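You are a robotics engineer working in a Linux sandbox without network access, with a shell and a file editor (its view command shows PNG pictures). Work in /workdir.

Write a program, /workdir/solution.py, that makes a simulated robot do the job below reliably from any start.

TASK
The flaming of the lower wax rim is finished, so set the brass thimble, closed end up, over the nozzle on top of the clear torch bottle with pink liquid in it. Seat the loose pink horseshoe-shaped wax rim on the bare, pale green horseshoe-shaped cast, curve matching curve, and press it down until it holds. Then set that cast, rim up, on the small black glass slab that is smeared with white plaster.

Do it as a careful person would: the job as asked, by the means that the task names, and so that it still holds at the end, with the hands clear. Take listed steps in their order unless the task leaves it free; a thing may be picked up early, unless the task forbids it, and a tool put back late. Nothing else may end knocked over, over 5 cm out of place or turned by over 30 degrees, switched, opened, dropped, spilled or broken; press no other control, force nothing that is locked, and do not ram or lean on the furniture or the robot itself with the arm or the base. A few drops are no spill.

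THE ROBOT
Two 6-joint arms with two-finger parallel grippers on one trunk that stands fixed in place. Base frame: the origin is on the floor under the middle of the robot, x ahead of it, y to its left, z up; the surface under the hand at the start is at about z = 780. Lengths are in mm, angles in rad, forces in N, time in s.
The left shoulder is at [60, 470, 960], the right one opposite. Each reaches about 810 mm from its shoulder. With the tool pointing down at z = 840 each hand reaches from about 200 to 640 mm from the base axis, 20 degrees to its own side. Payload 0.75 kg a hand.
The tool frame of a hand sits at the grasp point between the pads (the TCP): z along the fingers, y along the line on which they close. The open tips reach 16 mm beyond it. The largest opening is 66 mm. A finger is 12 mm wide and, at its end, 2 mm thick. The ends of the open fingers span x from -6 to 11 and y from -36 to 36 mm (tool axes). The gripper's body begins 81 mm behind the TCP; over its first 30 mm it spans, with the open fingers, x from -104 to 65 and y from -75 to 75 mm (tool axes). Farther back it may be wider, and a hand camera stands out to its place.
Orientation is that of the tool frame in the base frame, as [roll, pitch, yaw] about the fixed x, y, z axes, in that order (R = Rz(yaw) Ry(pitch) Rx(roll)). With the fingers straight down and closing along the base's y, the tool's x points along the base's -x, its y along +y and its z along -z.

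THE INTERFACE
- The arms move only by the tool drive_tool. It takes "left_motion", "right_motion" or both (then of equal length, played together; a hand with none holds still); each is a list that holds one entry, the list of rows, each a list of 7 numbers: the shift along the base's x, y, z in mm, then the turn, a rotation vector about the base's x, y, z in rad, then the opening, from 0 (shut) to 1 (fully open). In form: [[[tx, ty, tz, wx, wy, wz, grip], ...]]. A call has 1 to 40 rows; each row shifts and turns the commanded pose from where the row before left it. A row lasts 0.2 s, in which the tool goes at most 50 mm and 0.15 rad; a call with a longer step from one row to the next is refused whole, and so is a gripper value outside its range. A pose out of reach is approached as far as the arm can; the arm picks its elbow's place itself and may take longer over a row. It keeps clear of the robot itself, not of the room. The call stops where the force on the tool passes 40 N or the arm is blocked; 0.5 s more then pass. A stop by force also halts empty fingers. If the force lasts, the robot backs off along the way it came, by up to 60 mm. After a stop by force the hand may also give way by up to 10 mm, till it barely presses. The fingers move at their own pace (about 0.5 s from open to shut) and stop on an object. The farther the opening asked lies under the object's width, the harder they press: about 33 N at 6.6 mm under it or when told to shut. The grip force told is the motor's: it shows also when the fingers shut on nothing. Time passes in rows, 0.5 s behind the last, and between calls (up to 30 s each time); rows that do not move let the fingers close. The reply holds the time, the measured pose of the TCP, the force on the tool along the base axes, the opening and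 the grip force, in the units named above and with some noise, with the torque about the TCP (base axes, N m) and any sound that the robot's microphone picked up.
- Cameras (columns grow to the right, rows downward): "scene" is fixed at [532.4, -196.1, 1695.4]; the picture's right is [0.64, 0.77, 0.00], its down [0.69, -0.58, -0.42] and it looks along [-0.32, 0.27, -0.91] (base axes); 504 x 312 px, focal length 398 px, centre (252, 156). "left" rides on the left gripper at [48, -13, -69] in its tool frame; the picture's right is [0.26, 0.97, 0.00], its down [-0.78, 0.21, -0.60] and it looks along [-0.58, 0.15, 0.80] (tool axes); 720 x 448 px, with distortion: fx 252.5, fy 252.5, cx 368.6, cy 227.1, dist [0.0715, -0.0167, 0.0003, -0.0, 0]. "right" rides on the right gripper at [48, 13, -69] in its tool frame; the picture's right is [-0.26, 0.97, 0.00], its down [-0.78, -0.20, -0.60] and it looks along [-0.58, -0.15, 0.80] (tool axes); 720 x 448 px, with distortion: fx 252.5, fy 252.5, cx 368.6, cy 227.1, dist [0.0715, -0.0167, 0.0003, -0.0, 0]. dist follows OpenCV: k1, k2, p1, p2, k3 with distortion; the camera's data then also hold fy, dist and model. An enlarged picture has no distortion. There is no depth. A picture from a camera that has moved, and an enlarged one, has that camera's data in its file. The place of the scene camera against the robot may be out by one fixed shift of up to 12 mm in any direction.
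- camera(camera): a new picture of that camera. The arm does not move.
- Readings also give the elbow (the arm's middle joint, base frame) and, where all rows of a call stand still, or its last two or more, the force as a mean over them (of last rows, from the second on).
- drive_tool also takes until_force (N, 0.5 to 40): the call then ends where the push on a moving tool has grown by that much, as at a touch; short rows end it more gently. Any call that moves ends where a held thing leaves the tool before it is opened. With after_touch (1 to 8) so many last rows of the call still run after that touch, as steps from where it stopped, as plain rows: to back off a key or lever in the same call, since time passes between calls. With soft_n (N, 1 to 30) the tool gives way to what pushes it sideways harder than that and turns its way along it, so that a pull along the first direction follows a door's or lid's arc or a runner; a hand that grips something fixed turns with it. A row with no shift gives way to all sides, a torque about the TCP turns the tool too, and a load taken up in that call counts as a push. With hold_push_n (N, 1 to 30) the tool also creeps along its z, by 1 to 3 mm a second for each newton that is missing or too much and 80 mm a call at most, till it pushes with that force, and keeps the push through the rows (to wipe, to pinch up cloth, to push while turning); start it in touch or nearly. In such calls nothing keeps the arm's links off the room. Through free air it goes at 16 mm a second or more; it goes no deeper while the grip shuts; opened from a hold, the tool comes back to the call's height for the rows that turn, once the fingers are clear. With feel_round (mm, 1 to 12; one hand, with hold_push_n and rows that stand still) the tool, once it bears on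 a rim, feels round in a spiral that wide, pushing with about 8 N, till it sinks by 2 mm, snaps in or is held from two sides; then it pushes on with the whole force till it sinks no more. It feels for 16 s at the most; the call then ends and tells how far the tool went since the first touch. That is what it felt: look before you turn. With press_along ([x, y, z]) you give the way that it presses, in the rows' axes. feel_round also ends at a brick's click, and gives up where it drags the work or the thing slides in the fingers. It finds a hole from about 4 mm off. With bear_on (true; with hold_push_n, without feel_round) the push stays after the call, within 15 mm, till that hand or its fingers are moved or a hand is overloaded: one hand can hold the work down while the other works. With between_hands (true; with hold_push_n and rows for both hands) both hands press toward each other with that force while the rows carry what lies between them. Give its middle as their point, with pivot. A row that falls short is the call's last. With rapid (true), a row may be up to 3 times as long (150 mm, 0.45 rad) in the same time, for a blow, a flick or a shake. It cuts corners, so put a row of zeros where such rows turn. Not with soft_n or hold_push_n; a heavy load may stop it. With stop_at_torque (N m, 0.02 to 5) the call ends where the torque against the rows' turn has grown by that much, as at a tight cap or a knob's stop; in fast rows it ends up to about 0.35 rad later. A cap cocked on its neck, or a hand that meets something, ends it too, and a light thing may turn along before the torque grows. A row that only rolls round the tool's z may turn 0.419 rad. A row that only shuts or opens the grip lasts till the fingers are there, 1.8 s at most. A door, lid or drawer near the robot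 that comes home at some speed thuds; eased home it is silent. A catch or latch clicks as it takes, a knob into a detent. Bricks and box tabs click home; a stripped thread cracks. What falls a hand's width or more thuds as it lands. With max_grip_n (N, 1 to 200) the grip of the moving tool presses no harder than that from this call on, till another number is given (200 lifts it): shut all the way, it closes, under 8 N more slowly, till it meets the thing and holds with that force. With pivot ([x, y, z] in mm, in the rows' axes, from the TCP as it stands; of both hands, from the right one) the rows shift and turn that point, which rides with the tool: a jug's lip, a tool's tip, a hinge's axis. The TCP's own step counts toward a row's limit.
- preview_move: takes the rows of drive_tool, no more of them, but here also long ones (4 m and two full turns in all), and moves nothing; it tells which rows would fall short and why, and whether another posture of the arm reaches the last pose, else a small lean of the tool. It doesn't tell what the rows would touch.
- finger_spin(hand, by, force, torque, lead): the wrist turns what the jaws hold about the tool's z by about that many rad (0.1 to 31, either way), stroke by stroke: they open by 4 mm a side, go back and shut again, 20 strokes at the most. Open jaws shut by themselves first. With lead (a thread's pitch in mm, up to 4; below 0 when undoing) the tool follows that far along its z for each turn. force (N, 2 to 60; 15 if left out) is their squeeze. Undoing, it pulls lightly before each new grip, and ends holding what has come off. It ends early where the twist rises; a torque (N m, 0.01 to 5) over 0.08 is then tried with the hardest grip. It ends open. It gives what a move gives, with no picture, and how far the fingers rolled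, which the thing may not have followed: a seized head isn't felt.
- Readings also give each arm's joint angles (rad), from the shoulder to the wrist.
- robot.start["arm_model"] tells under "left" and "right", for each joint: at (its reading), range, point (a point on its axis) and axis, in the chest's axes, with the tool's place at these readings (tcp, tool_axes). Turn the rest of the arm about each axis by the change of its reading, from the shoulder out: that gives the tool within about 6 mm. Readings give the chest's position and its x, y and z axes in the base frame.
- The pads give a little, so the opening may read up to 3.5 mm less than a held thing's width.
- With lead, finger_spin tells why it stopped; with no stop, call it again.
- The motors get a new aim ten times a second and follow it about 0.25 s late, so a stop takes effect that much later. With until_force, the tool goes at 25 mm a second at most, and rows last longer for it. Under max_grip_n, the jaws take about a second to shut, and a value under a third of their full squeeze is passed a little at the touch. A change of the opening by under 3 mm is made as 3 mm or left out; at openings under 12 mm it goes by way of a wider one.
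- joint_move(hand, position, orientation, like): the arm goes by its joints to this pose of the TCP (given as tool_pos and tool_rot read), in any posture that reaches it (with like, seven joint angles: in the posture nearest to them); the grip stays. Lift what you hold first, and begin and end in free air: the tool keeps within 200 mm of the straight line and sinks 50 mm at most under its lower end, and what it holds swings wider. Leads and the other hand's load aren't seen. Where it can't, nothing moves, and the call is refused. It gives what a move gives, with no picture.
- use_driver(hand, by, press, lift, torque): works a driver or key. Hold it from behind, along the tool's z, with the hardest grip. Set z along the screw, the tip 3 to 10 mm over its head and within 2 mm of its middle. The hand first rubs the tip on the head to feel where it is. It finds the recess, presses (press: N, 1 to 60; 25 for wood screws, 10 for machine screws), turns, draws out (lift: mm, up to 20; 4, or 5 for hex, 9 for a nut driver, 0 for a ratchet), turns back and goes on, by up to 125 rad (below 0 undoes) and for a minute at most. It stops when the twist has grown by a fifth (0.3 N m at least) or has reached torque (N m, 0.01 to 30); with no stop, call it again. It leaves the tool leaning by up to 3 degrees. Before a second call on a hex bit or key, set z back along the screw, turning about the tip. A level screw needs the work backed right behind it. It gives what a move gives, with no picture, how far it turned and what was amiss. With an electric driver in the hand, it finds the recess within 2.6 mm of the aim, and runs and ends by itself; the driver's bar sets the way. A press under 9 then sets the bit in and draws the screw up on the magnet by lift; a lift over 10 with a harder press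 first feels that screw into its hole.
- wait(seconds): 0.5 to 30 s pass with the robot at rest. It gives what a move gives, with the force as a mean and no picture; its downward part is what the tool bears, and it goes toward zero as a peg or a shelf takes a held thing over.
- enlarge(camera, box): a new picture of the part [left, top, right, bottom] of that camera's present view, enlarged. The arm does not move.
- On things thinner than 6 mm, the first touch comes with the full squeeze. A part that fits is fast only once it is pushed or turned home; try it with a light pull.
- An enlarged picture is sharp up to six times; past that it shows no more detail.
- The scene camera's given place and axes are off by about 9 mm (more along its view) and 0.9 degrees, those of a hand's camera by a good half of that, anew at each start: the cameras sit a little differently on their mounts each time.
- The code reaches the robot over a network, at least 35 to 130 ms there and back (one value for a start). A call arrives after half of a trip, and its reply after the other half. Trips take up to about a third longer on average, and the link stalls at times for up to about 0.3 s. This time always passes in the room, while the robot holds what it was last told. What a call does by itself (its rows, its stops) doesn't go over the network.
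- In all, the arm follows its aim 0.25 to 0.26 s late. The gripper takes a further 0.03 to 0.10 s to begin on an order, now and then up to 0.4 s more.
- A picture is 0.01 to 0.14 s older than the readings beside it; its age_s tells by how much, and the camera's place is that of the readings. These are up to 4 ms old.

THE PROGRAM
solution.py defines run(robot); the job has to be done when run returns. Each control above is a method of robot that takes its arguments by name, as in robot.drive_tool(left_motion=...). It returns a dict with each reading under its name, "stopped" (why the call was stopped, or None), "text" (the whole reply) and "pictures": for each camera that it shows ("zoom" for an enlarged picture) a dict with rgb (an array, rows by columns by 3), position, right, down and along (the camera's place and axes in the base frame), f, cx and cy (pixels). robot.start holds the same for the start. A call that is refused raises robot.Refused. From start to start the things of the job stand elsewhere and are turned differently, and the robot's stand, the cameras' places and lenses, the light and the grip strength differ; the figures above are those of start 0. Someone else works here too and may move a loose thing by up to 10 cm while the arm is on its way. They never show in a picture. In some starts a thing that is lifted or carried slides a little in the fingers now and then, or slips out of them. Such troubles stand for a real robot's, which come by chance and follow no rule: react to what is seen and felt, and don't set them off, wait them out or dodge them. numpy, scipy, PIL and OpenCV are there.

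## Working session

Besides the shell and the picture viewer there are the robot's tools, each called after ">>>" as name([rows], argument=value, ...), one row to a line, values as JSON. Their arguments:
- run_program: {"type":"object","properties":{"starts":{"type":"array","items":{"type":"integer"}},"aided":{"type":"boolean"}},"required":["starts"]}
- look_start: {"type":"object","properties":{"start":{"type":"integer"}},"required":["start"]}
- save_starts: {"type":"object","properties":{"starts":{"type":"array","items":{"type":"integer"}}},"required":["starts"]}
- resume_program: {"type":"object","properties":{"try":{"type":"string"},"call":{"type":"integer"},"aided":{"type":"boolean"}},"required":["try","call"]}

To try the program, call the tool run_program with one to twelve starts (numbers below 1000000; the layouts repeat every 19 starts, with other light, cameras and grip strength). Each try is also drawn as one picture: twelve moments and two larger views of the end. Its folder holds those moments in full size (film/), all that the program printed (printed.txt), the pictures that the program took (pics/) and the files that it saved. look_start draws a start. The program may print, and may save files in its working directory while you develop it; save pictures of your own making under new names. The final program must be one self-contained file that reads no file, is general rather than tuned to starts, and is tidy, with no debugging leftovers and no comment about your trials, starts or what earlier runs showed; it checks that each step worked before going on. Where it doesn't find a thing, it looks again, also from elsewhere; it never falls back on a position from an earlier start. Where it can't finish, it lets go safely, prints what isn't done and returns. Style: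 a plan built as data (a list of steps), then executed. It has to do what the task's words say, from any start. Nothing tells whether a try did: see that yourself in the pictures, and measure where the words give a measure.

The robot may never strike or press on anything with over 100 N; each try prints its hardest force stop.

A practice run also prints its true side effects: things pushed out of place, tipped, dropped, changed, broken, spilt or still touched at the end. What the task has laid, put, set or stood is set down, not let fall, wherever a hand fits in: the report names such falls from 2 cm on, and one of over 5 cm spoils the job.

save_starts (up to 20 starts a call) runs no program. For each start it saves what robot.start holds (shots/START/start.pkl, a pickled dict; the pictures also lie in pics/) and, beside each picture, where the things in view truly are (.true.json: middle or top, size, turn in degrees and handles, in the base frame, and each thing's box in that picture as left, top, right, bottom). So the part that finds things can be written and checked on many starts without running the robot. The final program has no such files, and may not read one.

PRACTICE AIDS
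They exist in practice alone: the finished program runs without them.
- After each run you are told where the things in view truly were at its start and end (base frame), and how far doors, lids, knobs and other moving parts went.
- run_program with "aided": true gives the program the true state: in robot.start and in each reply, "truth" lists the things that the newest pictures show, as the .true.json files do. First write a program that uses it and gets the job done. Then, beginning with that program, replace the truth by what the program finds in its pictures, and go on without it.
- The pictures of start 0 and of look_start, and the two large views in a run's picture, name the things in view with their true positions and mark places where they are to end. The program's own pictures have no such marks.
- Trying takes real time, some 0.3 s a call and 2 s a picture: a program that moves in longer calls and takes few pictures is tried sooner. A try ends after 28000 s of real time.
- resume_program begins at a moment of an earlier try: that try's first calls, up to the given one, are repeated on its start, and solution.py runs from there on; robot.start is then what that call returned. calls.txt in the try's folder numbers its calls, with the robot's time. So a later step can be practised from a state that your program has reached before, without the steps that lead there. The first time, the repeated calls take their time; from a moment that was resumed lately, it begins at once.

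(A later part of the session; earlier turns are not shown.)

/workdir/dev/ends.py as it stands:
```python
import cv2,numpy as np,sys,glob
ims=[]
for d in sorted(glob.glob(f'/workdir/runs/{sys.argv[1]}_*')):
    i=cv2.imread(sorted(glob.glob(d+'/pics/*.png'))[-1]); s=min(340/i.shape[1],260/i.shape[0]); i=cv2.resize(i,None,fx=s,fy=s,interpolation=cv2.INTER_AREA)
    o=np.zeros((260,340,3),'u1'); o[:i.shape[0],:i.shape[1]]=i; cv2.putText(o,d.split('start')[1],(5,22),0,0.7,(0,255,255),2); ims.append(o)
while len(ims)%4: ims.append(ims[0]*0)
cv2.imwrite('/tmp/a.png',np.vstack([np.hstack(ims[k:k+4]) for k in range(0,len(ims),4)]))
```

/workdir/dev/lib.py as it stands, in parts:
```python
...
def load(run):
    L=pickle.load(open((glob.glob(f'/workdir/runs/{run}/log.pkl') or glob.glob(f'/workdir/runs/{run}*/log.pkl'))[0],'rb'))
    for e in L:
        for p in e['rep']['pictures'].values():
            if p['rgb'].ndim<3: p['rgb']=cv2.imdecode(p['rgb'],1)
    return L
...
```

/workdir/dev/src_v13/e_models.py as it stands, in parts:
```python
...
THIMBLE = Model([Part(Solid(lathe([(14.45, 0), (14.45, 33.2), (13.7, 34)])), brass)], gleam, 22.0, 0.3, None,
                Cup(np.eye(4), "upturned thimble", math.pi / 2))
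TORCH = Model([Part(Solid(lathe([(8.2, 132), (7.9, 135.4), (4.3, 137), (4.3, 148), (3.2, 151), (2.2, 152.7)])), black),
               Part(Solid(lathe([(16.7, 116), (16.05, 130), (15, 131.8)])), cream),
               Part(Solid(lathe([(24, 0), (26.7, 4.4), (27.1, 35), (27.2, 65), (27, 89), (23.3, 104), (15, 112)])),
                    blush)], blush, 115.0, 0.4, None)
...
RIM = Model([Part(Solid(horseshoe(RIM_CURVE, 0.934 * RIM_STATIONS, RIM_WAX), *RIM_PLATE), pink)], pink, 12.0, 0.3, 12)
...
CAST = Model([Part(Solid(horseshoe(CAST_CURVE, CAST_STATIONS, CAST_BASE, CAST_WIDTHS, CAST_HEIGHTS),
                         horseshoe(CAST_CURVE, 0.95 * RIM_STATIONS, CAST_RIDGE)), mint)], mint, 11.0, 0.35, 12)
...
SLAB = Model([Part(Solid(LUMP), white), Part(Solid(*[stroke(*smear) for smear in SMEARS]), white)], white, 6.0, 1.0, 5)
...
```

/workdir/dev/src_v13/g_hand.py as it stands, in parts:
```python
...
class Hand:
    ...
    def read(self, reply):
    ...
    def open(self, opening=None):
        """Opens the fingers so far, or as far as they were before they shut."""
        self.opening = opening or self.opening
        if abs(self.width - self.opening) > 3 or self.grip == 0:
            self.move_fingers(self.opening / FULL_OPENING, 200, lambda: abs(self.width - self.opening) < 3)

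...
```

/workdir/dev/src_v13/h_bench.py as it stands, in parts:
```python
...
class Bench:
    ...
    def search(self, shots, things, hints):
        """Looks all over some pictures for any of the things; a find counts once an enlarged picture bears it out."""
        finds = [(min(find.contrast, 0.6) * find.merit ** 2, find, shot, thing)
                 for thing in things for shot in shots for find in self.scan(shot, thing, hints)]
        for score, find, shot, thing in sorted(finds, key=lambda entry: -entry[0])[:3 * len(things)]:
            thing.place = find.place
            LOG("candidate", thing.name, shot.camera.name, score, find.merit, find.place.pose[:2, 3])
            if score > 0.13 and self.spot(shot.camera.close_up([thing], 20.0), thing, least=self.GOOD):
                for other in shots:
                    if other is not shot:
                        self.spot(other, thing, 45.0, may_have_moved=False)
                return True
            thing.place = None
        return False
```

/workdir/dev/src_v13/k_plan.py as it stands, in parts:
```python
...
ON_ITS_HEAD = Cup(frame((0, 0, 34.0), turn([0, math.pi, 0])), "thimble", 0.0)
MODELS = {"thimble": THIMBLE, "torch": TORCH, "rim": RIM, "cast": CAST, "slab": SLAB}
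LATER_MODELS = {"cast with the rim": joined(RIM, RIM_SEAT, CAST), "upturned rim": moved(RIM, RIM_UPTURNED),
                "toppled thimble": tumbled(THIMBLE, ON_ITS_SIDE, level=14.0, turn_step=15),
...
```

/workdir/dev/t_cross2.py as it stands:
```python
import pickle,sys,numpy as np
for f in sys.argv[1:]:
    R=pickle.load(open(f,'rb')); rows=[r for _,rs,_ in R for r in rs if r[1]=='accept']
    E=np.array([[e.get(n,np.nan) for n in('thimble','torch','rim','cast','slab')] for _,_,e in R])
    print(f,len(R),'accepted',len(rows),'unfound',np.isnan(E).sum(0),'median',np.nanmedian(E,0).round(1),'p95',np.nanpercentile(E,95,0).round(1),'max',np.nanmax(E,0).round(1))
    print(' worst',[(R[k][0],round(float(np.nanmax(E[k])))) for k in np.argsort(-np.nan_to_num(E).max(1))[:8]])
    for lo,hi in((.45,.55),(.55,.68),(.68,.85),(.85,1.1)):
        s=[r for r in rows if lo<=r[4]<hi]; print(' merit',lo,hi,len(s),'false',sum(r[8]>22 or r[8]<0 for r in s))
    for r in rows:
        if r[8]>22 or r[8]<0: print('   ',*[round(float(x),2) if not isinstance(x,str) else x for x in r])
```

```bash
cat /tmp/bash_jobs.1000/f1d57d73e5e0/stdout
```

```text
/tmp/c13.pkl 84 accepted 709 unfound [2 5 2 1 1] median [4.9 5.  4.4 4.1 4.8] p95 [9.4 9.9 8.8 9.4 8.4] max [23.3 39.5 38.4 19.8 13.5]
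 worst [('379', 39), ('303', 38), ('371', 12), ('349', 12), ('333', 11), ('301', 11), ('338', 10), ('320', 10)]
 merit 0.45 0.55 10 false 1
 merit 0.55 0.68 23 false 2
 merit 0.68 0.85 228 false 3
 merit 0.85 1.1 448 false 53
    300 accept slab left 0.97 0.0 118.56 4.39 43.55
    300 accept slab right 0.95 0.0 129.74 2.82 44.32
    301 accept slab right 0.99 0.0 204.64 1.62 38.63
    302 accept torch left 0.98 0.0 207.63 3.09 34.47
    302 accept slab right 1.0 0.0 108.65 2.12 57.63
    303 accept thimble scene 0.59 0.19 178.16 4.4 43.15
    303 accept torch left 0.79 0.23 345.02 3.54 25.12
    303 accept slab right 0.98 0.0 174.35 1.3 37.38
    304 accept slab right 0.91 0.0 498.86 2.85 40.8
    305 accept torch left 0.96 0.0 123.39 1.2 42.04
    307 accept slab right 0.82 0.0 36.92 0.72 60.5
    309 accept slab right 1.0 0.0 55.64 1.57 50.51
    310 accept torch left 0.97 0.0 207.56 0.88 34.18
    313 accept slab right 0.99 0.0 90.56 0.89 28.74
    314 accept slab right 0.94 0.0 676.32 4.24 24.76
    315 accept torch left 0.98 0.0 266.57 2.28 30.25
    315 accept slab right 1.0 0.0 73.05 2.29 61.56
    316 accept cast right 0.93 0.0 132.5 3.97 35.03
    318 accept slab right 0.92 0.0 49.59 3.51 50.7
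    319 accept torch left 0.95 0.18 306.75 4.24 29.03
    320 accept slab right 0.98 0.0 226.9 1.28 33.6
    321 accept slab right 0.87 0.0 71.4 3.15 53.02
    322 accept slab right 0.98 0.0 291.92 1.84 36.48
    323 accept torch left 0.97 0.0 146.59 2.66 48.22
    323 accept slab right 0.93 0.0 607.62 3.16 33.0
    324 accept slab right 0.88 0.0 81.36 2.53 50.33
    325 accept slab right 0.97 0.0 309.63 3.12 28.68
    327 accept torch left 0.95 0.0 289.14 1.19 27.59
    329 accept slab right 1.0 0.0 64.07 1.45 48.98
    332 accept slab right 0.74 0.05 34.82 0.54 27.31
    333 accept slab right 0.92 0.0 438.21 3.64 40.45
    334 accept slab left 0.99 0.0 352.63 1.31 22.33
    337 accept slab right 0.96 0.0 310.73 2.99 37.68
    340 accept slab right 1.0 0.0 71.64 1.91 66.18
    341 accept slab right 0.97 0.0 370.52 2.62 24.97
    344 accept slab right 1.0 0.0 157.5 2.24 35.1
    345 accept torch left 0.98 0.18 267.56 2.96 30.79
    346 accept torch left 0.97 0.0 197.59 1.69 41.54
    348 accept torch left 0.98 0.0 87.73 1.22 53.68
    349 accept slab right 0.57 0.0 25.85 1.46 72.13
    352 accept slab right 0.91 0.0 453.03 2.91 41.55
    353 accept slab right 0.96 0.0 346.92 2.18 26.44
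    354 accept slab left 0.98 0.0 343.07 1.71 26.48
    354 accept slab right 0.96 0.0 159.55 0.7 32.58
    356 accept slab right 0.93 0.0 93.35 1.76 49.57
    357 accept slab right 0.9 0.0 92.15 1.25 54.03
    358 accept slab right 0.99 0.0 202.28 2.39 36.1
    363 accept slab right 1.0 0.0 141.36 3.26 38.54
    365 accept slab right 0.98 0.0 180.62 0.96 45.06
    367 accept torch left 1.0 0.0 64.94 0.94 56.79
    370 accept torch left 0.97 0.0 270.38 4.0 32.5
    372 accept slab right 0.93 0.0 316.96 1.94 28.62
    373 accept slab right 0.95 0.0 145.26 3.67 34.65
    376 accept torch left 0.95 0.13 269.68 4.57 34.96
    377 accept slab right 0.99 0.0 213.41 1.52 34.78
    378 accept slab right 0.91 0.0 91.08 1.95 50.98
    379 accept thimble scene 0.52 0.12 196.92 3.66 66.15
    381 accept slab left 0.98 0.0 301.0 2.71 24.31
    383 accept torch left 0.96 0.0 188.69 1.51 27.68
```

```bash
cd /workdir && python3 - <<'E'
import pickle,numpy as np
R=pickle.load(open('/tmp/c13.pkl','rb')); rows=[r for _,rs,_ in R for r in rs]
for n in ('thimble','rim','cast','torch','slab'):
  for cams in (('scene',),('left','right')):
    s=[r for r in rows if r[2]==n and r[3] in cams]
    bad=sorted([(round(float(r[4]),2),round(float(r[5]),2)) for r in s if (r[8]>20 or r[8]<0) and r[5]>0],reverse=True)[:7]
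    good=np.array([r[4] for r in s if 0<=r[8]<10])
    print(n,cams,len(s),'false',bad,'| true: <.45',(good<.45).sum(),'<.68',(good<.68).sum(),'of',len(good))
E
```

```text
thimble ('scene',) 73 false [(0.59, 0.19), (0.52, 0.12), (0.45, 0.08)] | true: <.45 0 <.68 7 of 69
thimble ('left', 'right') 91 false [(0.38, 0.08), (0.29, 0.08)] | true: <.45 3 <.68 4 of 58
rim ('scene',) 75 false [] | true: <.45 0 <.68 3 of 72
rim ('left', 'right') 89 false [] | true: <.45 0 <.68 1 of 83
cast ('scene',) 77 false [] | true: <.45 0 <.68 8 of 74
cast ('left', 'right') 89 false [] | true: <.45 0 <.68 0 of 66
torch ('scene',) 47 false [] | true: <.45 0 <.68 1 of 46
torch ('left', 'right') 111 false [(0.98, 0.18), (0.95, 0.18), (0.95, 0.13), (0.79, 0.23), (0.11, 0.04), (0.09, 0.03), (0.09, 0.01)] | true: <.45 0 <.68 5 of 62
slab ('scene',) 51 false [] | true: <.45 0 <.68 1 of 51
slab ('left', 'right') 115 false [(0.74, 0.05), (0.41, 0.01), (0.29, 0.05), (0.29, 0.01), (0.24, 0.06), (0.16, 0.04), (0.14, 0.02)] | true: <.45 0 <.68 1 of 35
```

```bash
cd /workdir && sed -i 's/self.spot(other, thing, 45.0, may_have_moved=False)/self.spot(other, thing, 45.0, least=self.GOOD, may_have_moved=False)/' src/h_bench.py && python3 - <<'E'
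p='/workdir/src/k_plan.py'; s=open(p).read()
old='MODELS = {"thimble": THIMBLE, "torch": TORCH, "rim": RIM, "cast": CAST, "slab": SLAB}\n'
new='''
# In the order in which they are sought: the torch first, as it may hide the others, and the small thimble last,
# when the larger things have shown how the cameras sit.
MODELS = {"torch": TORCH, "rim": RIM, "cast": CAST, "slab": SLAB, "thimble": THIMBLE}
'''
assert old in s; open(p,'w').write(s.replace(old,new))
E
diff -r src dev/src_v13; (python3 dev/t_cross.py src /tmp/c14.pkl; python3 dev/t_cross2.py /tmp/c14.pkl | grep -v "slab\|torch left") > /tmp/c14.txt 2>&1; cat /tmp/c14.txt
```

```text
diff -r src/h_bench.py dev/src_v13/h_bench.py
238c238
<                         self.spot(other, thing, 45.0, least=self.GOOD, may_have_moved=False)
---
>                         self.spot(other, thing, 45.0, may_have_moved=False)
diff -r src/k_plan.py dev/src_v13/k_plan.py
25,28c25
< 
< # In the order in which they are sought: the torch first, as it may hide the others, and the small thimble last,
< # when the larger things have shown how the cameras sit.
< MODELS = {"torch": TORCH, "rim": RIM, "cast": CAST, "slab": SLAB, "thimble": THIMBLE}
---
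> MODELS = {"thimble": THIMBLE, "torch": TORCH, "rim": RIM, "cast": CAST, "slab": SLAB}
Still running in the background as job /tmp/bash_jobs.1000/ab76d2ab2387 (pid 13230).
```

```bash
cat /tmp/c14.txt; cd /workdir; python3 - <<'E'
import pickle,numpy as np
for f in ('/tmp/c13.pkl','/tmp/c14.pkl'):
    R=pickle.load(open(f,'rb')); rows=[r for _,rs,_ in R for r in rs]
    print(f,'good but rejected',[(r[0],r[2],r[3],round(float(r[4]),2)) for r in rows if r[1]=='reject' and r[4]>=.68])
    print(' unfound',[(s,n) for s,_,e in R for n in e if np.isnan(e[n])],[s for s,_,e in R if not e])
E
```

```text
/tmp/c14.pkl 84 accepted 672 unfound [3 3 2 1 1] median [4.8 4.7 4.1 4.1 4.6] p95 [10.   9.4  8.7  8.7  8.8] max [17.5 13.7 12.6 10.5 13.1]
 worst [('330', 17), ('383', 14), ('349', 12), ('371', 12), ('301', 10), ('332', 10), ('338', 10), ('333', 9)]
 merit 0.45 0.55 0 false 0
 merit 0.55 0.68 0 false 0
 merit 0.68 0.85 233 false 3
 merit 0.85 1.1 439 false 48
    316 accept cast right 0.93 0.0 131.18 3.88 35.07
/tmp/c13.pkl good but rejected [('300', 'cast', 'left', 0.94), ('303', 'torch', 'scene', 0.87), ('303', 'rim', 'left', 0.7), ('303', 'rim', 'right', 0.82), ('303', 'cast', 'scene', 0.78), ('303', 'slab', 'scene', 0.84), ('317', 'torch', 'right', 0.91), ('335', 'cast', 'left', 0.81), ('341', 'torch', 'left', 0.95), ('347', 'cast', 'right', 0.87), ('351', 'torch', 'left', 0.98), ('357', 'cast', 'scene', 0.79), ('373', 'cast', 'left', 0.89), ('374', 'cast', 'scene', 0.83), ('374', 'slab', 'scene', 0.96), ('379', 'rim', 'scene', 0.85), ('379', 'slab', 'scene', 0.98)]
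 unfound [('304', 'torch'), ('306', 'thimble'), ('330', 'torch'), ('342', 'torch'), ('351', 'rim'), ('359', 'torch')] ['360']
/tmp/c14.pkl good but rejected [('300', 'cast', 'left', 0.94), ('308', 'torch', 'left', 0.92), ('319', 'torch', 'left', 0.96), ('330', 'cast', 'right', 0.87), ('330', 'thimble', 'scene', 0.96), ('336', 'thimble', 'scene', 0.81), ('337', 'torch', 'left', 0.92), ('340', 'thimble', 'right', 0.88), ('341', 'thimble', 'scene', 0.86), ('342', 'torch', 'left', 1.0), ('343', 'cast', 'right', 0.88), ('343', 'thimble', 'left', 0.9), ('347', 'torch', 'left', 0.82), ('349', 'cast', 'right', 0.9), ('359', 'thimble', 'right', 0.82), ('365', 'torch', 'left', 0.92), ('371', 'torch', 'left', 0.97), ('372', 'slab', 'scene', 0.97), ('373', 'cast', 'left', 0.88), ('376', 'torch', 'left', 0.97), ('383', 'rim', 'left', 0.8), ('383', 'cast', 'right', 0.89), ('383', 'cast', 'scene', 0.82), ('383', 'slab', 'scene', 0.99), ('383', 'thimble', 'left', 0.93)]
 unfound [('304', 'torch'), ('306', 'thimble'), ('330', 'torch'), ('351', 'rim'), ('357', 'thimble')] ['360']
```

```bash
cd /workdir; python3 dev/t_cross.py src /tmp/x.pkl 383 330 357 343
for v in A B; do rm -rf /tmp/src$v; cp -r src /tmp/src$v; done
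sed -i 's/^MODELS = .*/MODELS = {"thimble": THIMBLE, "torch": TORCH, "rim": RIM, "cast": CAST, "slab": SLAB}/' /tmp/srcA/k_plan.py
sed -i 's/^MODELS = .*/MODELS = {"rim": RIM, "cast": CAST, "slab": SLAB, "torch": TORCH, "thimble": THIMBLE}/' /tmp/srcB/k_plan.py
(for v in A B; do python3 dev/t_cross.py /tmp/src$v /tmp/c$v.pkl; done) > /tmp/ab.txt 2>&1 &
```

```text
330 {'torch': nan, 'rim': np.float64(5.4), 'cast': np.float64(5.5), 'slab': np.float64(5.1), 'thimble': np.float64(17.5)}
   accept rim right 0.87 0.66 232.55 2.38 9.17
   accept rim scene 0.82 0.0 617.77 0.82 2.34
   reject cast right 0.87 0.87 488.89 -1 16.68
   accept cast scene 0.85 0.0 460.7 1.87 2.19
   reject slab right 0.09 0.06 290.56 -1 -1
   accept slab scene 0.94 0.0 775.02 2.33 2.28
   reject thimble left 0.0 0.0 0.0 -1 -1
   reject thimble scene 0.96 0.61 178.85 -1 3.26
343 {'torch': np.float64(3.5), 'rim': np.float64(3.1), 'cast': np.float64(1.8), 'slab': np.float64(2.8), 'thimble': np.float64(6.8)}
   reject torch left 0.18 0.18 924.01 -1 -1
   reject torch right 0.57 0.49 781.15 -1 1.38
   accept rim left 0.75 0.57 571.7 1.18 1.16
   accept rim right 0.83 0.48 173.83 2.61 17.32
   reject cast right 0.88 1.08 470.46 -1 5.59
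   accept cast scene 0.81 0.0 459.01 1.79 1.86
   accept slab left 0.96 0.0 761.94 2.61 3.38
   reject slab right 0.0 0.0 0.0 -1 47.48
   reject thimble left 0.9 0.0 240.07 -1 2.02
   accept thimble scene 0.85 0.0 190.34 4.31 4.41
357 {'torch': np.float64(6.2), 'rim': np.float64(6.6), 'cast': np.float64(4.9), 'slab': np.float64(5.2), 'thimble': nan}
   accept torch left 0.97 0.37 442.36 3.28 18.44
   accept torch scene 0.9 0.0 1154.21 2.27 2.79
   accept rim left 0.86 0.0 436.81 1.97 0.61
   accept rim scene 0.86 0.0 748.86 1.6 4.45
   accept cast left 0.89 0.0 398.13 3.1 0.94
   accept cast scene 0.79 0.0 486.14 3.31 3.29
   accept slab right 0.9 0.0 92.16 1.2 54.03
   accept slab scene 0.78 0.42 763.83 2.05 2.27
383 {'torch': np.float64(13.7), 'rim': np.float64(12.6), 'cast': np.float64(10.5), 'slab': np.float64(13.1), 'thimble': np.float64(13.5)}
   accept torch left 0.77 0.0 172.04 1.62 37.95
   accept torch right 0.84 0.58 737.11 2.24 1.62
   reject rim left 0.8 0.7 529.7 -1 0.54
   accept rim scene 0.81 0.0 652.77 1.41 4.76
   reject cast right 0.89 1.1 637.03 -1 0.77
   reject cast scene 0.82 0.84 411.67 -1 2.72
   reject slab right 0.07 0.05 282.13 -1 54.3
   reject slab scene 0.99 0.67 787.25 -1 1.52
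   reject thimble left 0.93 0.98 266.55 -1 1.97
   accept thimble right 0.94 0.0 194.45 2.87 0.56
```

```bash
cd /workdir; for i in $(seq 57); do [ -f /tmp/cB.pkl ] && break; sleep 10; done; ls /tmp/c?.pkl
```

```text
/tmp/cA.pkl
```

```bash
cd /workdir; for i in $(seq 57); do [ -f /tmp/cB.pkl ] && break; sleep 10; done; ls /tmp/c?.pkl
```

```text
/tmp/cA.pkl
/tmp/cB.pkl
```

```bash
cd /workdir; for i in $(seq 50); do [ -f /tmp/cB.pkl ] && break; sleep 10; done; cat /tmp/ab.txt; python3 dev/t_cross2.py /tmp/cA.pkl /tmp/cB.pkl | grep -v "accept \|merit"; python3 - <<'E'
import pickle,numpy as np
for f in ('/tmp/cA.pkl','/tmp/cB.pkl'):
    R=pickle.load(open(f,'rb')); rows=[r for _,rs,_ in R for r in rs]
    print(f,'good but rejected',[(r[0],r[2],r[3],round(float(r[4]),2)) for r in rows if r[1]=='reject' and r[4]>=.68])
    print(' unfound',[(s,n) for s,_,e in R for n in e if np.isnan(e[n])],[s for s,_,e in R if not e])
E
```

```text
/tmp/cA.pkl 84 accepted 685 unfound [2 5 2 1 1] median [4.7 5.1 4.2 4.1 4.7] p95 [9.1 9.7 8.4 8.8 8.4] max [12.6 12.1 10.1 10.2 10.6]
 worst [('349', 13), ('371', 12), ('333', 11), ('301', 11), ('338', 10), ('320', 10), ('352', 10), ('332', 9)]
/tmp/cB.pkl 84 accepted 694 unfound [3 4 1 1 1] median [5.1 4.9 4.6 4.6 4.9] p95 [9.7 9.3 8.4 8.8 8.1] max [17.5 13.6 10.4 10.2 10.3]
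 worst [('330', 17), ('371', 14), ('349', 11), ('301', 10), ('342', 10), ('320', 10), ('362', 9), ('352', 9)]
/tmp/cA.pkl good but rejected [('300', 'cast', 'left', 0.93), ('310', 'torch', 'right', 0.76), ('317', 'torch', 'right', 0.91), ('335', 'cast', 'left', 0.81), ('341', 'torch', 'left', 0.95), ('347', 'cast', 'right', 0.87), ('351', 'torch', 'left', 0.98), ('357', 'torch', 'left', 0.93), ('357', 'torch', 'right', 0.87), ('373', 'cast', 'left', 0.89)]
 unfound [('304', 'torch'), ('306', 'thimble'), ('330', 'torch'), ('342', 'torch'), ('351', 'rim'), ('359', 'torch')] ['360']
/tmp/cB.pkl good but rejected [('300', 'torch', 'left', 0.97), ('330', 'cast', 'right', 0.87), ('330', 'thimble', 'scene', 0.96), ('336', 'thimble', 'scene', 0.81), ('338', 'torch', 'left', 0.97), ('340', 'thimble', 'right', 0.88), ('341', 'thimble', 'scene', 0.86), ('343', 'cast', 'right', 0.88), ('362', 'cast', 'right', 0.85), ('362', 'torch', 'right', 0.69), ('373', 'torch', 'left', 0.86)]
 unfound [('304', 'torch'), ('306', 'thimble'), ('330', 'torch'), ('342', 'torch'), ('357', 'thimble')] ['360']
```

```bash
cd /workdir && cp dev/src_v13/k_plan.py src/k_plan.py && cd dev && python3 final.py && cd .. && diff solution.py dev/final_061.py; cp solution.py dev/final_064.py; cp -r src dev/src_v14
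```

```text
unused local blue in pink
unused local blue in mint
unused local blue in blush
unused local green in white
unused local blue in black
unused local blue in charcoal
unused def run
1729 lines, longest 120
1065c1065
<                         self.spot(other, thing, 45.0, least=self.GOOD, may_have_moved=False)
---
>                         self.spot(other, thing, 45.0, may_have_moved=False)
```

>>> run_program(starts=[384,385,386,387,388,389,390,391,392,393,394,395])

```text
start 384: the program ran to its end; ended at 118 s after 81 calls; force stops 0; side effects: none; picture: runs/070_start384/film.png
truly, at the start (base frame, mm): tall snuffing thimble middle [381.0, -140.0, 797.0], turned 137.0 degrees; torch head middle [442.0, -58.0, 916.0], turned 113.0 degrees; lower jaw cast middle [359.0, 186.0, 791.0], turned -112.0 degrees; mixing slab middle [509.0, 83.0, 782.0], turned 101.0 degrees; alcohol torch middle [442.0, -58.0, 843.0], turned 113.0 degrees; lower wax rim middle [344.0, 20.0, 790.0], turned -90.0 degrees; plaster lump middle [478.0, 112.0, 789.0], turned 104.0 degrees; hot rim plate middle [570.0, -134.0, 789.0], turned -87.0 degrees; sponge middle [555.0, -350.0, 796.0]
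truly, at the end (base frame, mm): tall snuffing thimble middle [440.0, -57.0, 926.0], turned 177.0 degrees; torch head middle [442.0, -58.0, 916.0], turned 113.0 degrees; lower jaw cast middle [523.0, 63.0, 796.0], turned 41.0 degrees; mixing slab middle [509.0, 83.0, 782.0], turned 101.0 degrees; alcohol torch middle [442.0, -58.0, 843.0], turned 113.0 degrees; sponge middle [555.0, -350.0, 796.0]; plaster lump middle [478.0, 112.0, 789.0], turned 104.0 degrees
truly, parts that move: curing box door turns from 0 (shut) to 115 (open) degrees: 0 at the start, 0 to 0 on the way, 0 at the end; start button slides from 0 (shut) to 3 (open) mm: -0 at the start, -0 to -0 on the way, -0 at the end; tooth box lid turns from 0 (shut) to 170 (open) degrees: -0 at the start, -0 to -0 on the way, -0 at the end; tooth box lid turns from 0 (shut) to 170 (open) degrees: -0 at the start, -0 to -0 on the way, -0 at the end; tooth box lid turns from 0 (shut) to 170 (open) degrees: -0 at the start, -0 to -0 on the way, -0 at the end; tooth box lid turns from 0 (shut) to 170 (open) degrees: -0 at the start, -0 to -0 on the way, -0 at the end; pliers handle turns from 0 (shut) to -22 (open) degrees: 0 at the start, 0 to 0 on the way, 0 at the end

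start 385: the program ran to its end; ended at 108 s after 85 calls; force stops 0; side effects: none; picture: runs/070_start385/film.png
truly, at the start (base frame, mm): tall snuffing thimble middle [251.0, -69.0, 797.0], turned -23.0 degrees; torch head middle [466.0, -72.0, 916.0], turned -44.0 degrees; lower jaw cast middle [287.0, 270.0, 791.0], turned -82.0 degrees; mixing slab middle [474.0, 124.0, 782.0], turned 29.0 degrees; alcohol torch middle [466.0, -72.0, 843.0], turned -44.0 degrees; lower wax rim middle [344.0, 70.0, 790.0], turned -90.0 degrees; plaster lump middle [492.0, 163.0, 789.0], turned 32.0 degrees; hot rim plate middle [570.0, -84.0, 789.0], turned -87.0 degrees
truly, at the end (base frame, mm): tall snuffing thimble middle [464.0, -73.0, 926.0], turned -133.0 degrees; torch head middle [466.0, -72.0, 916.0], turned -44.0 degrees; lower jaw cast middle [448.0, 110.0, 796.0], turned -121.0 degrees; mixing slab middle [474.0, 124.0, 782.0], turned 29.0 degrees; lower wax rim middle [444.0, 113.0, 809.0], turned -121.0 degrees; plaster lump middle [492.0, 163.0, 789.0], turned 32.0 degrees; alcohol torch middle [466.0, -72.0, 843.0], turned -44.0 degrees; sponge middle [555.0, -300.0, 796.0]
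truly, parts that move: curing box door turns from 0 (shut) to 115 (open) degrees: 0 at the start, 0 to 0 on the way, 0 at the end; start button slides from 0 (shut) to 3 (open) mm: -0 at the start, -0 to -0 on the way, -0 at the end; tooth box lid turns from 0 (shut) to 170 (open) degrees: -0 at the start, -0 to -0 on the way, -0 at the end; tooth box lid turns from 0 (shut) to 170 (open) degrees: -0 at the start, -0 to -0 on the way, -0 at the end; tooth box lid turns from 0 (shut) to 170 (open) degrees: -0 at the start, -0 to -0 on the way, -0 at the end; pliers handle turns from 0 (shut) to -22 (open) degrees: 0 at the start, 0 to 0 on the way, 0 at the end; tooth box lid turns from 0 (shut) to 170 (open) degrees: -0 at the start, -0 to -0 on the way, -0 at the end

start 386: the program ran to its end; ended at 125 s after 96 calls; force stops 0; side effects: none; picture: runs/070_start386/film.png
truly, at the start (base frame, mm): tall snuffing thimble middle [279.0, 17.0, 797.0], turned -81.0 degrees; torch head middle [480.0, -85.0, 916.0], turned -172.0 degrees; lower jaw cast middle [362.0, 164.0, 791.0], turned 142.0 degrees; mixing slab middle [505.0, 125.0, 782.0], turned 33.0 degrees; lower wax rim middle [344.0, 20.0, 790.0], turned -90.0 degrees; alcohol torch middle [480.0, -85.0, 843.0], turned -172.0 degrees; plaster lump middle [520.0, 165.0, 789.0], turned 36.0 degrees; hot rim plate middle [570.0, -134.0, 789.0], turned -87.0 degrees
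truly, at the end (base frame, mm): tall snuffing thimble middle [479.0, -85.0, 926.0], turned 147.0 degrees; torch head middle [480.0, -85.0, 916.0], turned -172.0 degrees; lower jaw cast middle [481.0, 111.0, 796.0], turned -118.0 degrees; mixing slab middle [505.0, 125.0, 782.0], turned 33.0 degrees; lower wax rim middle [476.0, 113.0, 809.0], turned -117.0 degrees; sponge middle [555.0, -350.0, 796.0]; alcohol torch middle [480.0, -85.0, 843.0], turned -172.0 degrees; plaster lump middle [520.0, 165.0, 789.0], turned 36.0 degrees
truly, parts that move: curing box door turns from 0 (shut) to 115 (open) degrees: 0 at the start, 0 to 0 on the way, 0 at the end; dial turns from 0 (shut) to 355 (open) degrees: 0 at the start, 0 to 0 on the way, 0 at the end; tooth box lid turns from 0 (shut) to 170 (open) degrees: -0 at the start, -0 to -0 on the way, -0 at the end; tooth box lid turns from 0 (shut) to 170 (open) degrees: -0 at the start, -0 to -0 on the way, -0 at the end; tooth box lid turns from 0 (shut) to 170 (open) degrees: -0 at the start, -0 to -0 on the way, -0 at the end; tooth box lid turns from 0 (shut) to 170 (open) degrees: -0 at the start, -0 to -0 on the way, -0 at the end; pliers handle turns from 0 (shut) to -22 (open) degrees: 0 at the start, 0 to 0 on the way, 0 at the end

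start 387: the program ran to its end; ended at 178 s after 132 calls; force stops 0; side effects: none; picture: runs/070_start387/film.png
truly, at the start (base frame, mm): tall snuffing thimble middle [319.0, -154.0, 797.0], turned -77.0 degrees; torch head middle [406.0, -32.0, 916.0], turned -10.0 degrees; lower jaw cast middle [404.0, 286.0, 791.0], turned 50.0 degrees; mixing slab middle [518.0, 140.0, 782.0], turned 68.0 degrees; alcohol torch middle [406.0, -32.0, 843.0], turned -10.0 degrees; lower wax rim middle [394.0, 70.0, 790.0], turned -90.0 degrees; plaster lump middle [507.0, 181.0, 789.0], turned 71.0 degrees; hot rim plate middle [620.0, -84.0, 789.0], turned -87.0 degrees
truly, at the end (base frame, mm): tall snuffing thimble middle [407.0, -32.0, 926.0], turned -137.0 degrees; torch head middle [406.0, -32.0, 916.0], turned -10.0 degrees; lower jaw cast middle [519.0, 107.0, 796.0], turned 38.0 degrees; mixing slab middle [518.0, 140.0, 782.0], turned 68.0 degrees; plaster lump middle [507.0, 181.0, 789.0], turned 71.0 degrees; alcohol torch middle [406.0, -32.0, 843.0], turned -10.0 degrees; lower wax rim middle [522.0, 103.0, 809.0], turned 39.0 degrees
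truly, parts that move: middle drawer slides from 0 (shut) to 320 (open) mm: 0 at the start, 0 to 0 on the way, 0 at the end; curing box door turns from 0 (shut) to 115 (open) degrees: 0 at the start, 0 to 0 on the way, 0 at the end; tooth box lid turns from 0 (shut) to 170 (open) degrees: -0 at the start, -0 to -0 on the way, -0 at the end; tooth box lid turns from 0 (shut) to 170 (open) degrees: -0 at the start, -0 to -0 on the way, -0 at the end; tooth box lid turns from 0 (shut) to 170 (open) degrees: -0 at the start, -0 to -0 on the way, -0 at the end; pliers handle turns from 0 (shut) to -22 (open) degrees: 0 at the start, 0 to 0 on the way, 0 at the end
stopped in row 1 (left hand): the held thing left the tool; the commanded pose is now the measured one

start 388: the program ran to its end; ended at 122 s after 95 calls; force stops 0; side effects: none; picture: runs/070_start388/film.png
truly, at the start (base frame, mm): tall snuffing thimble middle [340.0, -263.0, 797.0], turned 153.0 degrees; torch head middle [406.0, -211.0, 916.0], turned 79.0 degrees; lower jaw cast middle [302.0, 124.0, 791.0], turned 140.0 degrees; mixing slab middle [496.0, 133.0, 782.0], turned -96.0 degrees; alcohol torch middle [406.0, -211.0, 843.0], turned 79.0 degrees; lower wax rim middle [344.0, -30.0, 790.0], turned -90.0 degrees; hot rim plate middle [570.0, -184.0, 789.0], turned -87.0 degrees; plaster lump middle [518.0, 96.0, 789.0], turned -93.0 degrees; sponge middle [555.0, -400.0, 796.0]
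truly, at the end (base frame, mm): tall snuffing thimble middle [406.0, -211.0, 926.0], turned 178.0 degrees; torch head middle [406.0, -211.0, 916.0], turned 79.0 degrees; lower jaw cast middle [487.0, 163.0, 796.0], turned -126.0 degrees; mixing slab middle [496.0, 133.0, 782.0], turned -96.0 degrees; alcohol torch middle [406.0, -211.0, 843.0], turned 79.0 degrees; lower wax rim middle [482.0, 166.0, 809.0], turned -126.0 degrees; sponge middle [555.0, -400.0, 796.0]
truly, parts that move: middle drawer slides from 0 (shut) to 320 (open) mm: 0 at the start, 0 to 0 on the way, 0 at the end; curing box door turns from 0 (shut) to 115 (open) degrees: 0 at the start, 0 to 0 on the way, 0 at the end; start button slides from 0 (shut) to 3 (open) mm: -0 at the start, -0 to -0 on the way, -0 at the end; tooth box lid turns from 0 (shut) to 170 (open) degrees: -0 at the start, -0 to -0 on the way, -0 at the end; pliers handle turns from 0 (shut) to -22 (open) degrees: 0 at the start, 0 to 0 on the way, 0 at the end
the thimble is not where it was

start 389: the program ran to its end; ended at 123 s after 86 calls; force stops 0; side effects: none; picture: runs/070_start389/film.png
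truly, at the start (base frame, mm): tall snuffing thimble middle [275.0, -106.0, 797.0], turned -95.0 degrees; torch head middle [426.0, -127.0, 916.0], turned -97.0 degrees; lower jaw cast middle [336.0, 253.0, 791.0], turned -27.0 degrees; mixing slab middle [482.0, 77.0, 782.0], turned 146.0 degrees; alcohol torch middle [426.0, -127.0, 843.0], turned -97.0 degrees; lower wax rim middle [344.0, 20.0, 790.0], turned -90.0 degrees; plaster lump middle [440.0, 75.0, 789.0], turned 149.0 degrees; hot rim plate middle [570.0, -134.0, 789.0], turned -87.0 degrees
truly, at the end (base frame, mm): tall snuffing thimble middle [426.0, -126.0, 926.0], turned 176.0 degrees; torch head middle [426.0, -127.0, 916.0], turned -96.0 degrees; lower jaw cast middle [510.0, 73.0, 796.0], turned 71.0 degrees; mixing slab middle [482.0, 77.0, 782.0], turned 146.0 degrees; alcohol torch middle [426.0, -127.0, 843.0], turned -96.0 degrees; sponge middle [555.0, -350.0, 796.0]; plaster lump middle [440.0, 75.0, 789.0], turned 149.0 degrees
truly, parts that move: curing box door turns from 0 (shut) to 115 (open) degrees: 0 at the start, 0 to 0 on the way, 0 at the end; start button slides from 0 (shut) to 3 (open) mm: -0 at the start, -0 to -0 on the way, -0 at the end; tooth box lid turns from 0 (shut) to 170 (open) degrees: -0 at the start, -0 to -0 on the way, -0 at the end; tooth box lid turns from 0 (shut) to 170 (open) degrees: -0 at the start, -0 to -0 on the way, -0 at the end; tooth box lid turns from 0 (shut) to 170 (open) degrees: -0 at the start, -0 to -0 on the way, -0 at the end; pliers handle turns from 0 (shut) to -22 (open) degrees: 0 at the start, 0 to 0 on the way, 0 at the end

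start 390: the program ran to its end; ended at 130 s after 101 calls; force stops 0; side effects: none; picture: runs/070_start390/film.png
truly, at the start (base frame, mm): tall snuffing thimble middle [372.0, -84.0, 797.0], turned 132.0 degrees; torch head middle [401.0, -193.0, 916.0], turned 62.0 degrees; lower jaw cast middle [318.0, 251.0, 791.0], turned -13.0 degrees; mixing slab middle [469.0, 158.0, 782.0], turned 137.0 degrees; plaster lump middle [427.0, 163.0, 789.0], turned 140.0 degrees; alcohol torch middle [401.0, -193.0, 843.0], turned 62.0 degrees; lower wax rim middle [344.0, 20.0, 790.0], turned -90.0 degrees; wax stick middle [679.0, 243.0, 785.0], turned -117.0 degrees; wax spatula middle [684.0, 280.0, 790.0], turned -130.0 degrees; wax stick middle [694.0, 239.0, 786.0], turned -120.0 degrees; hot rim plate middle [570.0, -134.0, 789.0], turned -87.0 degrees; kitchen timer middle [785.0, 85.0, 1065.0], turned -90.0 degrees; dial middle [785.0, 85.0, 1096.0], turned to 0.0 degrees (shut 0.0, open 355.0)
truly, at the end (base frame, mm): tall snuffing thimble middle [401.0, -193.0, 926.0], turned -158.0 degrees; torch head middle [401.0, -193.0, 916.0], turned 62.0 degrees; lower jaw cast middle [496.0, 149.0, 796.0], turned 61.0 degrees; mixing slab middle [469.0, 158.0, 782.0], turned 137.0 degrees; alcohol torch middle [401.0, -193.0, 843.0], turned 62.0 degrees; plaster lump middle [427.0, 163.0, 789.0], turned 140.0 degrees; lower wax rim middle [501.0, 147.0, 809.0], turned 62.0 degrees; sponge middle [555.0, -350.0, 796.0]
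truly, parts that move: dial turns from 0 (shut) to 355 (open) degrees: 0 at the start, 0 to 0 on the way, 0 at the end; tooth box lid turns from 0 (shut) to 170 (open) degrees: -0 at the start, -0 to -0 on the way, -0 at the end; curing box door turns from 0 (shut) to 115 (open) degrees: 0 at the start, 0 to 0 on the way, 0 at the end; tooth box lid turns from 0 (shut) to 170 (open) degrees: -0 at the start, -0 to -0 on the way, -0 at the end; tooth box lid turns from 0 (shut) to 170 (open) degrees: -0 at the start, -0 to -0 on the way, -0 at the end; start button slides from 0 (shut) to 3 (open) mm: -0 at the start, -0 to -0 on the way, -0 at the end; kitchen scale tare button slides from 0 (shut) to 2 (open) mm: -0 at the start, -0 to -0 on the way, -0 at the end; pliers handle turns from 0 (shut) to -22 (open) degrees: 0 at the start, 0 to 0 on the way, 0 at the end
stopped in row 11 (left hand): the held thing left the tool; the commanded pose is now the measured one

start 391: the program ran to its end; ended at 103 s after 79 calls; force stops 0; side effects: none; picture: runs/070_start391/film.png
truly, at the start (base frame, mm): tall snuffing thimble middle [340.0, -172.0, 797.0], turned 47.0 degrees; torch head middle [427.0, -108.0, 916.0], turned -47.0 degrees; lower jaw cast middle [421.0, 217.0, 791.0], turned 177.0 degrees; mixing slab middle [484.0, 62.0, 782.0], turned -120.0 degrees; alcohol torch middle [427.0, -108.0, 843.0], turned -47.0 degrees; lower wax rim middle [344.0, 20.0, 790.0], turned -90.0 degrees; plaster lump middle [489.0, 20.0, 789.0], turned -117.0 degrees; hot rim plate middle [570.0, -134.0, 789.0], turned -87.0 degrees; sponge middle [555.0, -350.0, 796.0]
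truly, at the end (base frame, mm): tall snuffing thimble middle [428.0, -109.0, 926.0], turned 9.0 degrees; torch head middle [427.0, -108.0, 916.0], turned -47.0 degrees; lower jaw cast middle [488.0, 93.0, 796.0], turned -150.0 degrees; mixing slab middle [484.0, 62.0, 782.0], turned -120.0 degrees; alcohol torch middle [427.0, -108.0, 843.0], turned -47.0 degrees; sponge middle [555.0, -350.0, 796.0]; lower wax rim middle [486.0, 98.0, 809.0], turned -149.0 degrees
truly, parts that move: curing box door turns from 0 (shut) to 115 (open) degrees: 0 at the start, 0 to 0 on the way, 0 at the end; start button slides from 0 (shut) to 3 (open) mm: -0 at the start, -0 to -0 on the way, -0 at the end; tooth box lid turns from 0 (shut) to 170 (open) degrees: -0 at the start, -0 to -0 on the way, -0 at the end; tooth box lid turns from 0 (shut) to 170 (open) degrees: -0 at the start, -0 to -0 on the way, -0 at the end; tooth box lid turns from 0 (shut) to 170 (open) degrees: -0 at the start, -0 to -0 on the way, -0 at the end; pliers handle turns from 0 (shut) to -22 (open) degrees: 0 at the start, 0 to 0 on the way, 0 at the end

start 392: the program ran to its end; ended at 115 s after 82 calls; force stops 0; side effects: none; picture: runs/070_start392/film.png
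truly, at the start (base frame, mm): tall snuffing thimble middle [260.0, -71.0, 797.0], turned 81.0 degrees; torch head middle [392.0, -57.0, 916.0], turned 95.0 degrees; lower jaw cast middle [443.0, 250.0, 791.0], turned 152.0 degrees; mixing slab middle [463.0, 56.0, 782.0], turned -5.0 degrees; alcohol torch middle [392.0, -57.0, 843.0], turned 95.0 degrees; lower wax rim middle [344.0, 20.0, 790.0], turned -90.0 degrees; plaster lump middle [499.0, 78.0, 789.0], turned -2.0 degrees; hot rim plate middle [570.0, -134.0, 789.0], turned -87.0 degrees
truly, at the end (base frame, mm): tall snuffing thimble middle [391.0, -57.0, 926.0], turned -27.0 degrees; torch head middle [392.0, -57.0, 916.0], turned 95.0 degrees; lower jaw cast middle [434.0, 59.0, 796.0], turned -155.0 degrees; mixing slab middle [463.0, 56.0, 782.0], turned -5.0 degrees; alcohol torch middle [392.0, -57.0, 843.0], turned 95.0 degrees; lower wax rim middle [431.0, 64.0, 809.0], turned -155.0 degrees; sponge middle [555.0, -350.0, 796.0]
truly, parts that move: tooth box lid turns from 0 (shut) to 170 (open) degrees: -0 at the start, -0 to -0 on the way, -0 at the end; curing box door turns from 0 (shut) to 115 (open) degrees: 0 at the start, 0 to 0 on the way, 0 at the end; tooth box lid turns from 0 (shut) to 170 (open) degrees: -0 at the start, -0 to -0 on the way, -0 at the end; tooth box lid turns from 0 (shut) to 170 (open) degrees: -0 at the start, -0 to -0 on the way, -0 at the end; tooth box lid turns from 0 (shut) to 170 (open) degrees: -0 at the start, -0 to -0 on the way, -0 at the end; pliers handle turns from 0 (shut) to -22 (open) degrees: 0 at the start, 0 to 0 on the way, 0 at the end

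start 393: the program ran to its end; ended at 114 s after 93 calls; force stops 0; side effects: none; picture: runs/070_start393/film.png
truly, at the start (base frame, mm): tall snuffing thimble middle [322.0, -180.0, 797.0], turned 17.0 degrees; torch head middle [377.0, -87.0, 916.0], turned -92.0 degrees; lower jaw cast middle [330.0, 115.0, 791.0], turned -54.0 degrees; mixing slab middle [469.0, 171.0, 782.0], turned -160.0 degrees; alcohol torch middle [377.0, -87.0, 843.0], turned -92.0 degrees; lower wax rim middle [344.0, 20.0, 790.0], turned -90.0 degrees; plaster lump middle [446.0, 136.0, 789.0], turned -157.0 degrees; hot rim plate middle [570.0, -134.0, 789.0], turned -87.0 degrees
truly, at the end (base frame, mm): tall snuffing thimble middle [376.0, -86.0, 926.0], turned 50.0 degrees; torch head middle [377.0, -87.0, 916.0], turned -92.0 degrees; lower jaw cast middle [477.0, 188.0, 796.0], turned -99.0 degrees; mixing slab middle [469.0, 171.0, 782.0], turned -160.0 degrees; alcohol torch middle [377.0, -87.0, 843.0], turned -92.0 degrees; lower wax rim middle [472.0, 189.0, 809.0], turned -100.0 degrees; plaster lump middle [446.0, 136.0, 789.0], turned -157.0 degrees; sponge middle [555.0, -350.0, 796.0]
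truly, parts that move: curing box door turns from 0 (shut) to 115 (open) degrees: 0 at the start, 0 to 0 on the way, 0 at the end; start button slides from 0 (shut) to 3 (open) mm: -0 at the start, -0 to -0 on the way, -0 at the end; tooth box lid turns from 0 (shut) to 170 (open) degrees: -0 at the start, -0 to -0 on the way, -0 at the end; dial turns from 0 (shut) to 355 (open) degrees: 0 at the start, 0 to 0 on the way, 0 at the end; tooth box lid turns from 0 (shut) to 170 (open) degrees: -0 at the start, -0 to -0 on the way, -0 at the end; tooth box lid turns from 0 (shut) to 170 (open) degrees: -0 at the start, -0 to -0 on the way, -0 at the end; pliers handle turns from 0 (shut) to -22 (open) degrees: 0 at the start, 0 to 0 on the way, 0 at the end
the thimble is not where it was

start 394: the program ran to its end; ended at 102 s after 87 calls; force stops 0; side effects: none; picture: runs/070_start394/film.png
truly, at the start (base frame, mm): tall snuffing thimble middle [470.0, -19.0, 797.0], turned 86.0 degrees; torch head middle [444.0, -166.0, 916.0], turned -126.0 degrees; lower jaw cast middle [409.0, 276.0, 791.0], turned -53.0 degrees; mixing slab middle [500.0, 129.0, 782.0], turned 172.0 degrees; alcohol torch middle [444.0, -166.0, 843.0], turned -126.0 degrees; lower wax rim middle [394.0, 20.0, 790.0], turned -90.0 degrees; plaster lump middle [463.0, 109.0, 789.0], turned 175.0 degrees; hot rim plate middle [620.0, -134.0, 789.0], turned -87.0 degrees
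truly, at the end (base frame, mm): tall snuffing thimble middle [445.0, -168.0, 926.0], turned 125.0 degrees; torch head middle [444.0, -166.0, 916.0], turned -126.0 degrees; lower jaw cast middle [514.0, 141.0, 796.0], turned -128.0 degrees; mixing slab middle [500.0, 129.0, 782.0], turned 172.0 degrees; alcohol torch middle [444.0, -166.0, 843.0], turned -126.0 degrees; lower wax rim middle [510.0, 145.0, 809.0], turned -128.0 degrees; plaster lump middle [463.0, 109.0, 789.0], turned 175.0 degrees
truly, parts that move: tooth box lid turns from 0 (shut) to 170 (open) degrees: -0 at the start, -0 to -0 on the way, -0 at the end; tooth box lid turns from 0 (shut) to 170 (open) degrees: -0 at the start, -0 to -0 on the way, -0 at the end; curing box door turns from 0 (shut) to 115 (open) degrees: 0 at the start, 0 to 0 on the way, 0 at the end; top drawer slides from 0 (shut) to 320 (open) mm: 0 at the start, 0 to 0 on the way, 0 at the end; start button slides from 0 (shut) to 3 (open) mm: -0 at the start, -0 to -0 on the way, -0 at the end; tooth box lid turns from 0 (shut) to 170 (open) degrees: -0 at the start, -0 to -0 on the way, -0 at the end; pliers handle turns from 0 (shut) to -22 (open) degrees: 0 at the start, 0 to 0 on the way, 0 at the end

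start 395: the program ran to its end; ended at 173 s after 138 calls; force stops 0; side effects: none; picture: runs/070_start395/film.png
truly, at the start (base frame, mm): tall snuffing thimble middle [251.0, -9.0, 797.0], turned 176.0 degrees; torch head middle [425.0, -67.0, 916.0], turned 145.0 degrees; lower jaw cast middle [372.0, 218.0, 791.0], turned 69.0 degrees; mixing slab middle [478.0, 86.0, 782.0], turned -13.0 degrees; alcohol torch middle [425.0, -67.0, 843.0], turned 145.0 degrees; lower wax rim middle [344.0, 20.0, 790.0], turned -90.0 degrees; plaster lump middle [517.0, 103.0, 789.0], turned -10.0 degrees; hot rim plate middle [570.0, -134.0, 789.0], turned -87.0 degrees; wax stick middle [679.0, 243.0, 785.0], turned -117.0 degrees; wax spatula middle [684.0, 280.0, 790.0], turned -130.0 degrees
truly, at the end (base frame, mm): tall snuffing thimble middle [425.0, -65.0, 926.0], turned -83.0 degrees; torch head middle [425.0, -67.0, 916.0], turned 145.0 degrees; lower jaw cast middle [462.0, 72.0, 796.0], turned 47.0 degrees; mixing slab middle [478.0, 86.0, 782.0], turned -13.0 degrees; alcohol torch middle [425.0, -67.0, 843.0], turned 145.0 degrees; sponge middle [555.0, -350.0, 796.0]; lower wax rim middle [466.0, 68.0, 809.0], turned 47.0 degrees
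truly, parts that move: curing box door turns from 0 (shut) to 115 (open) degrees: 0 at the start, 0 to 0 on the way, 0 at the end; tooth box lid turns from 0 (shut) to 170 (open) degrees: -0 at the start, -0 to -0 on the way, -0 at the end; tooth box lid turns from 0 (shut) to 170 (open) degrees: -0 at the start, -0 to -0 on the way, -0 at the end; tooth box lid turns from 0 (shut) to 170 (open) degrees: -0 at the start, -0 to -0 on the way, -0 at the end; middle drawer slides from 0 (shut) to 320 (open) mm: 0 at the start, 0 to 0 on the way, 0 at the end; start button slides from 0 (shut) to 3 (open) mm: -0 at the start, -0 to -0 on the way, -0 at the end; tooth box lid turns from 0 (shut) to 170 (open) degrees: -0 at the start, -0 to -0 on the way, -0 at the end; tooth box lid turns from 0 (shut) to 170 (open) degrees: -0 at the start, -0 to -0 on the way, -0 at the end
the thimble is not where it was
the thimble did not come to rest on the torch
the thimble did not come to rest on the torch
the thimble has to be taken anew
```

```bash
cd /workdir && python3 dev/ends.py 070; cat > dev/strip.py <<'E'
import cv2,numpy as np,sys,glob
ims=[]
for a in sys.argv[1:]:
    d,lo,hi=a.split(':')
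    for f in sorted(glob.glob(f'/workdir/runs/{d}/pics/*.png')):
        n=f.split('/')[-1][:-4]
        if int(lo)<=int(n[:3])<=int(hi):
            i=cv2.imread(f); s=min(300/i.shape[1],190/i.shape[0]); i=cv2.resize(i,None,fx=s,fy=s,interpolation=cv2.INTER_AREA)
            o=np.zeros((190,300,3),'u1'); o[:i.shape[0],:i.shape[1]]=i; cv2.putText(o,d[-3:]+' '+n,(5,16),0,0.5,(0,255,255),1); ims.append(o)
while len(ims)%5: ims.append(ims[0]*0)
cv2.imwrite('/tmp/b.png',np.vstack([np.hstack(ims[k:k+5]) for k in range(0,len(ims),5)]))
E
for s in 387 390 395; do ls runs/070_start$s/pics | grep "scene.png" | tr '\n' ' '; echo; done; python3 dev/strip.py 070_start395:24:105
```

```text
000_scene.png 059_scene.png 
000_scene.png 086_scene.png 
000_scene.png 014_scene.png 
```

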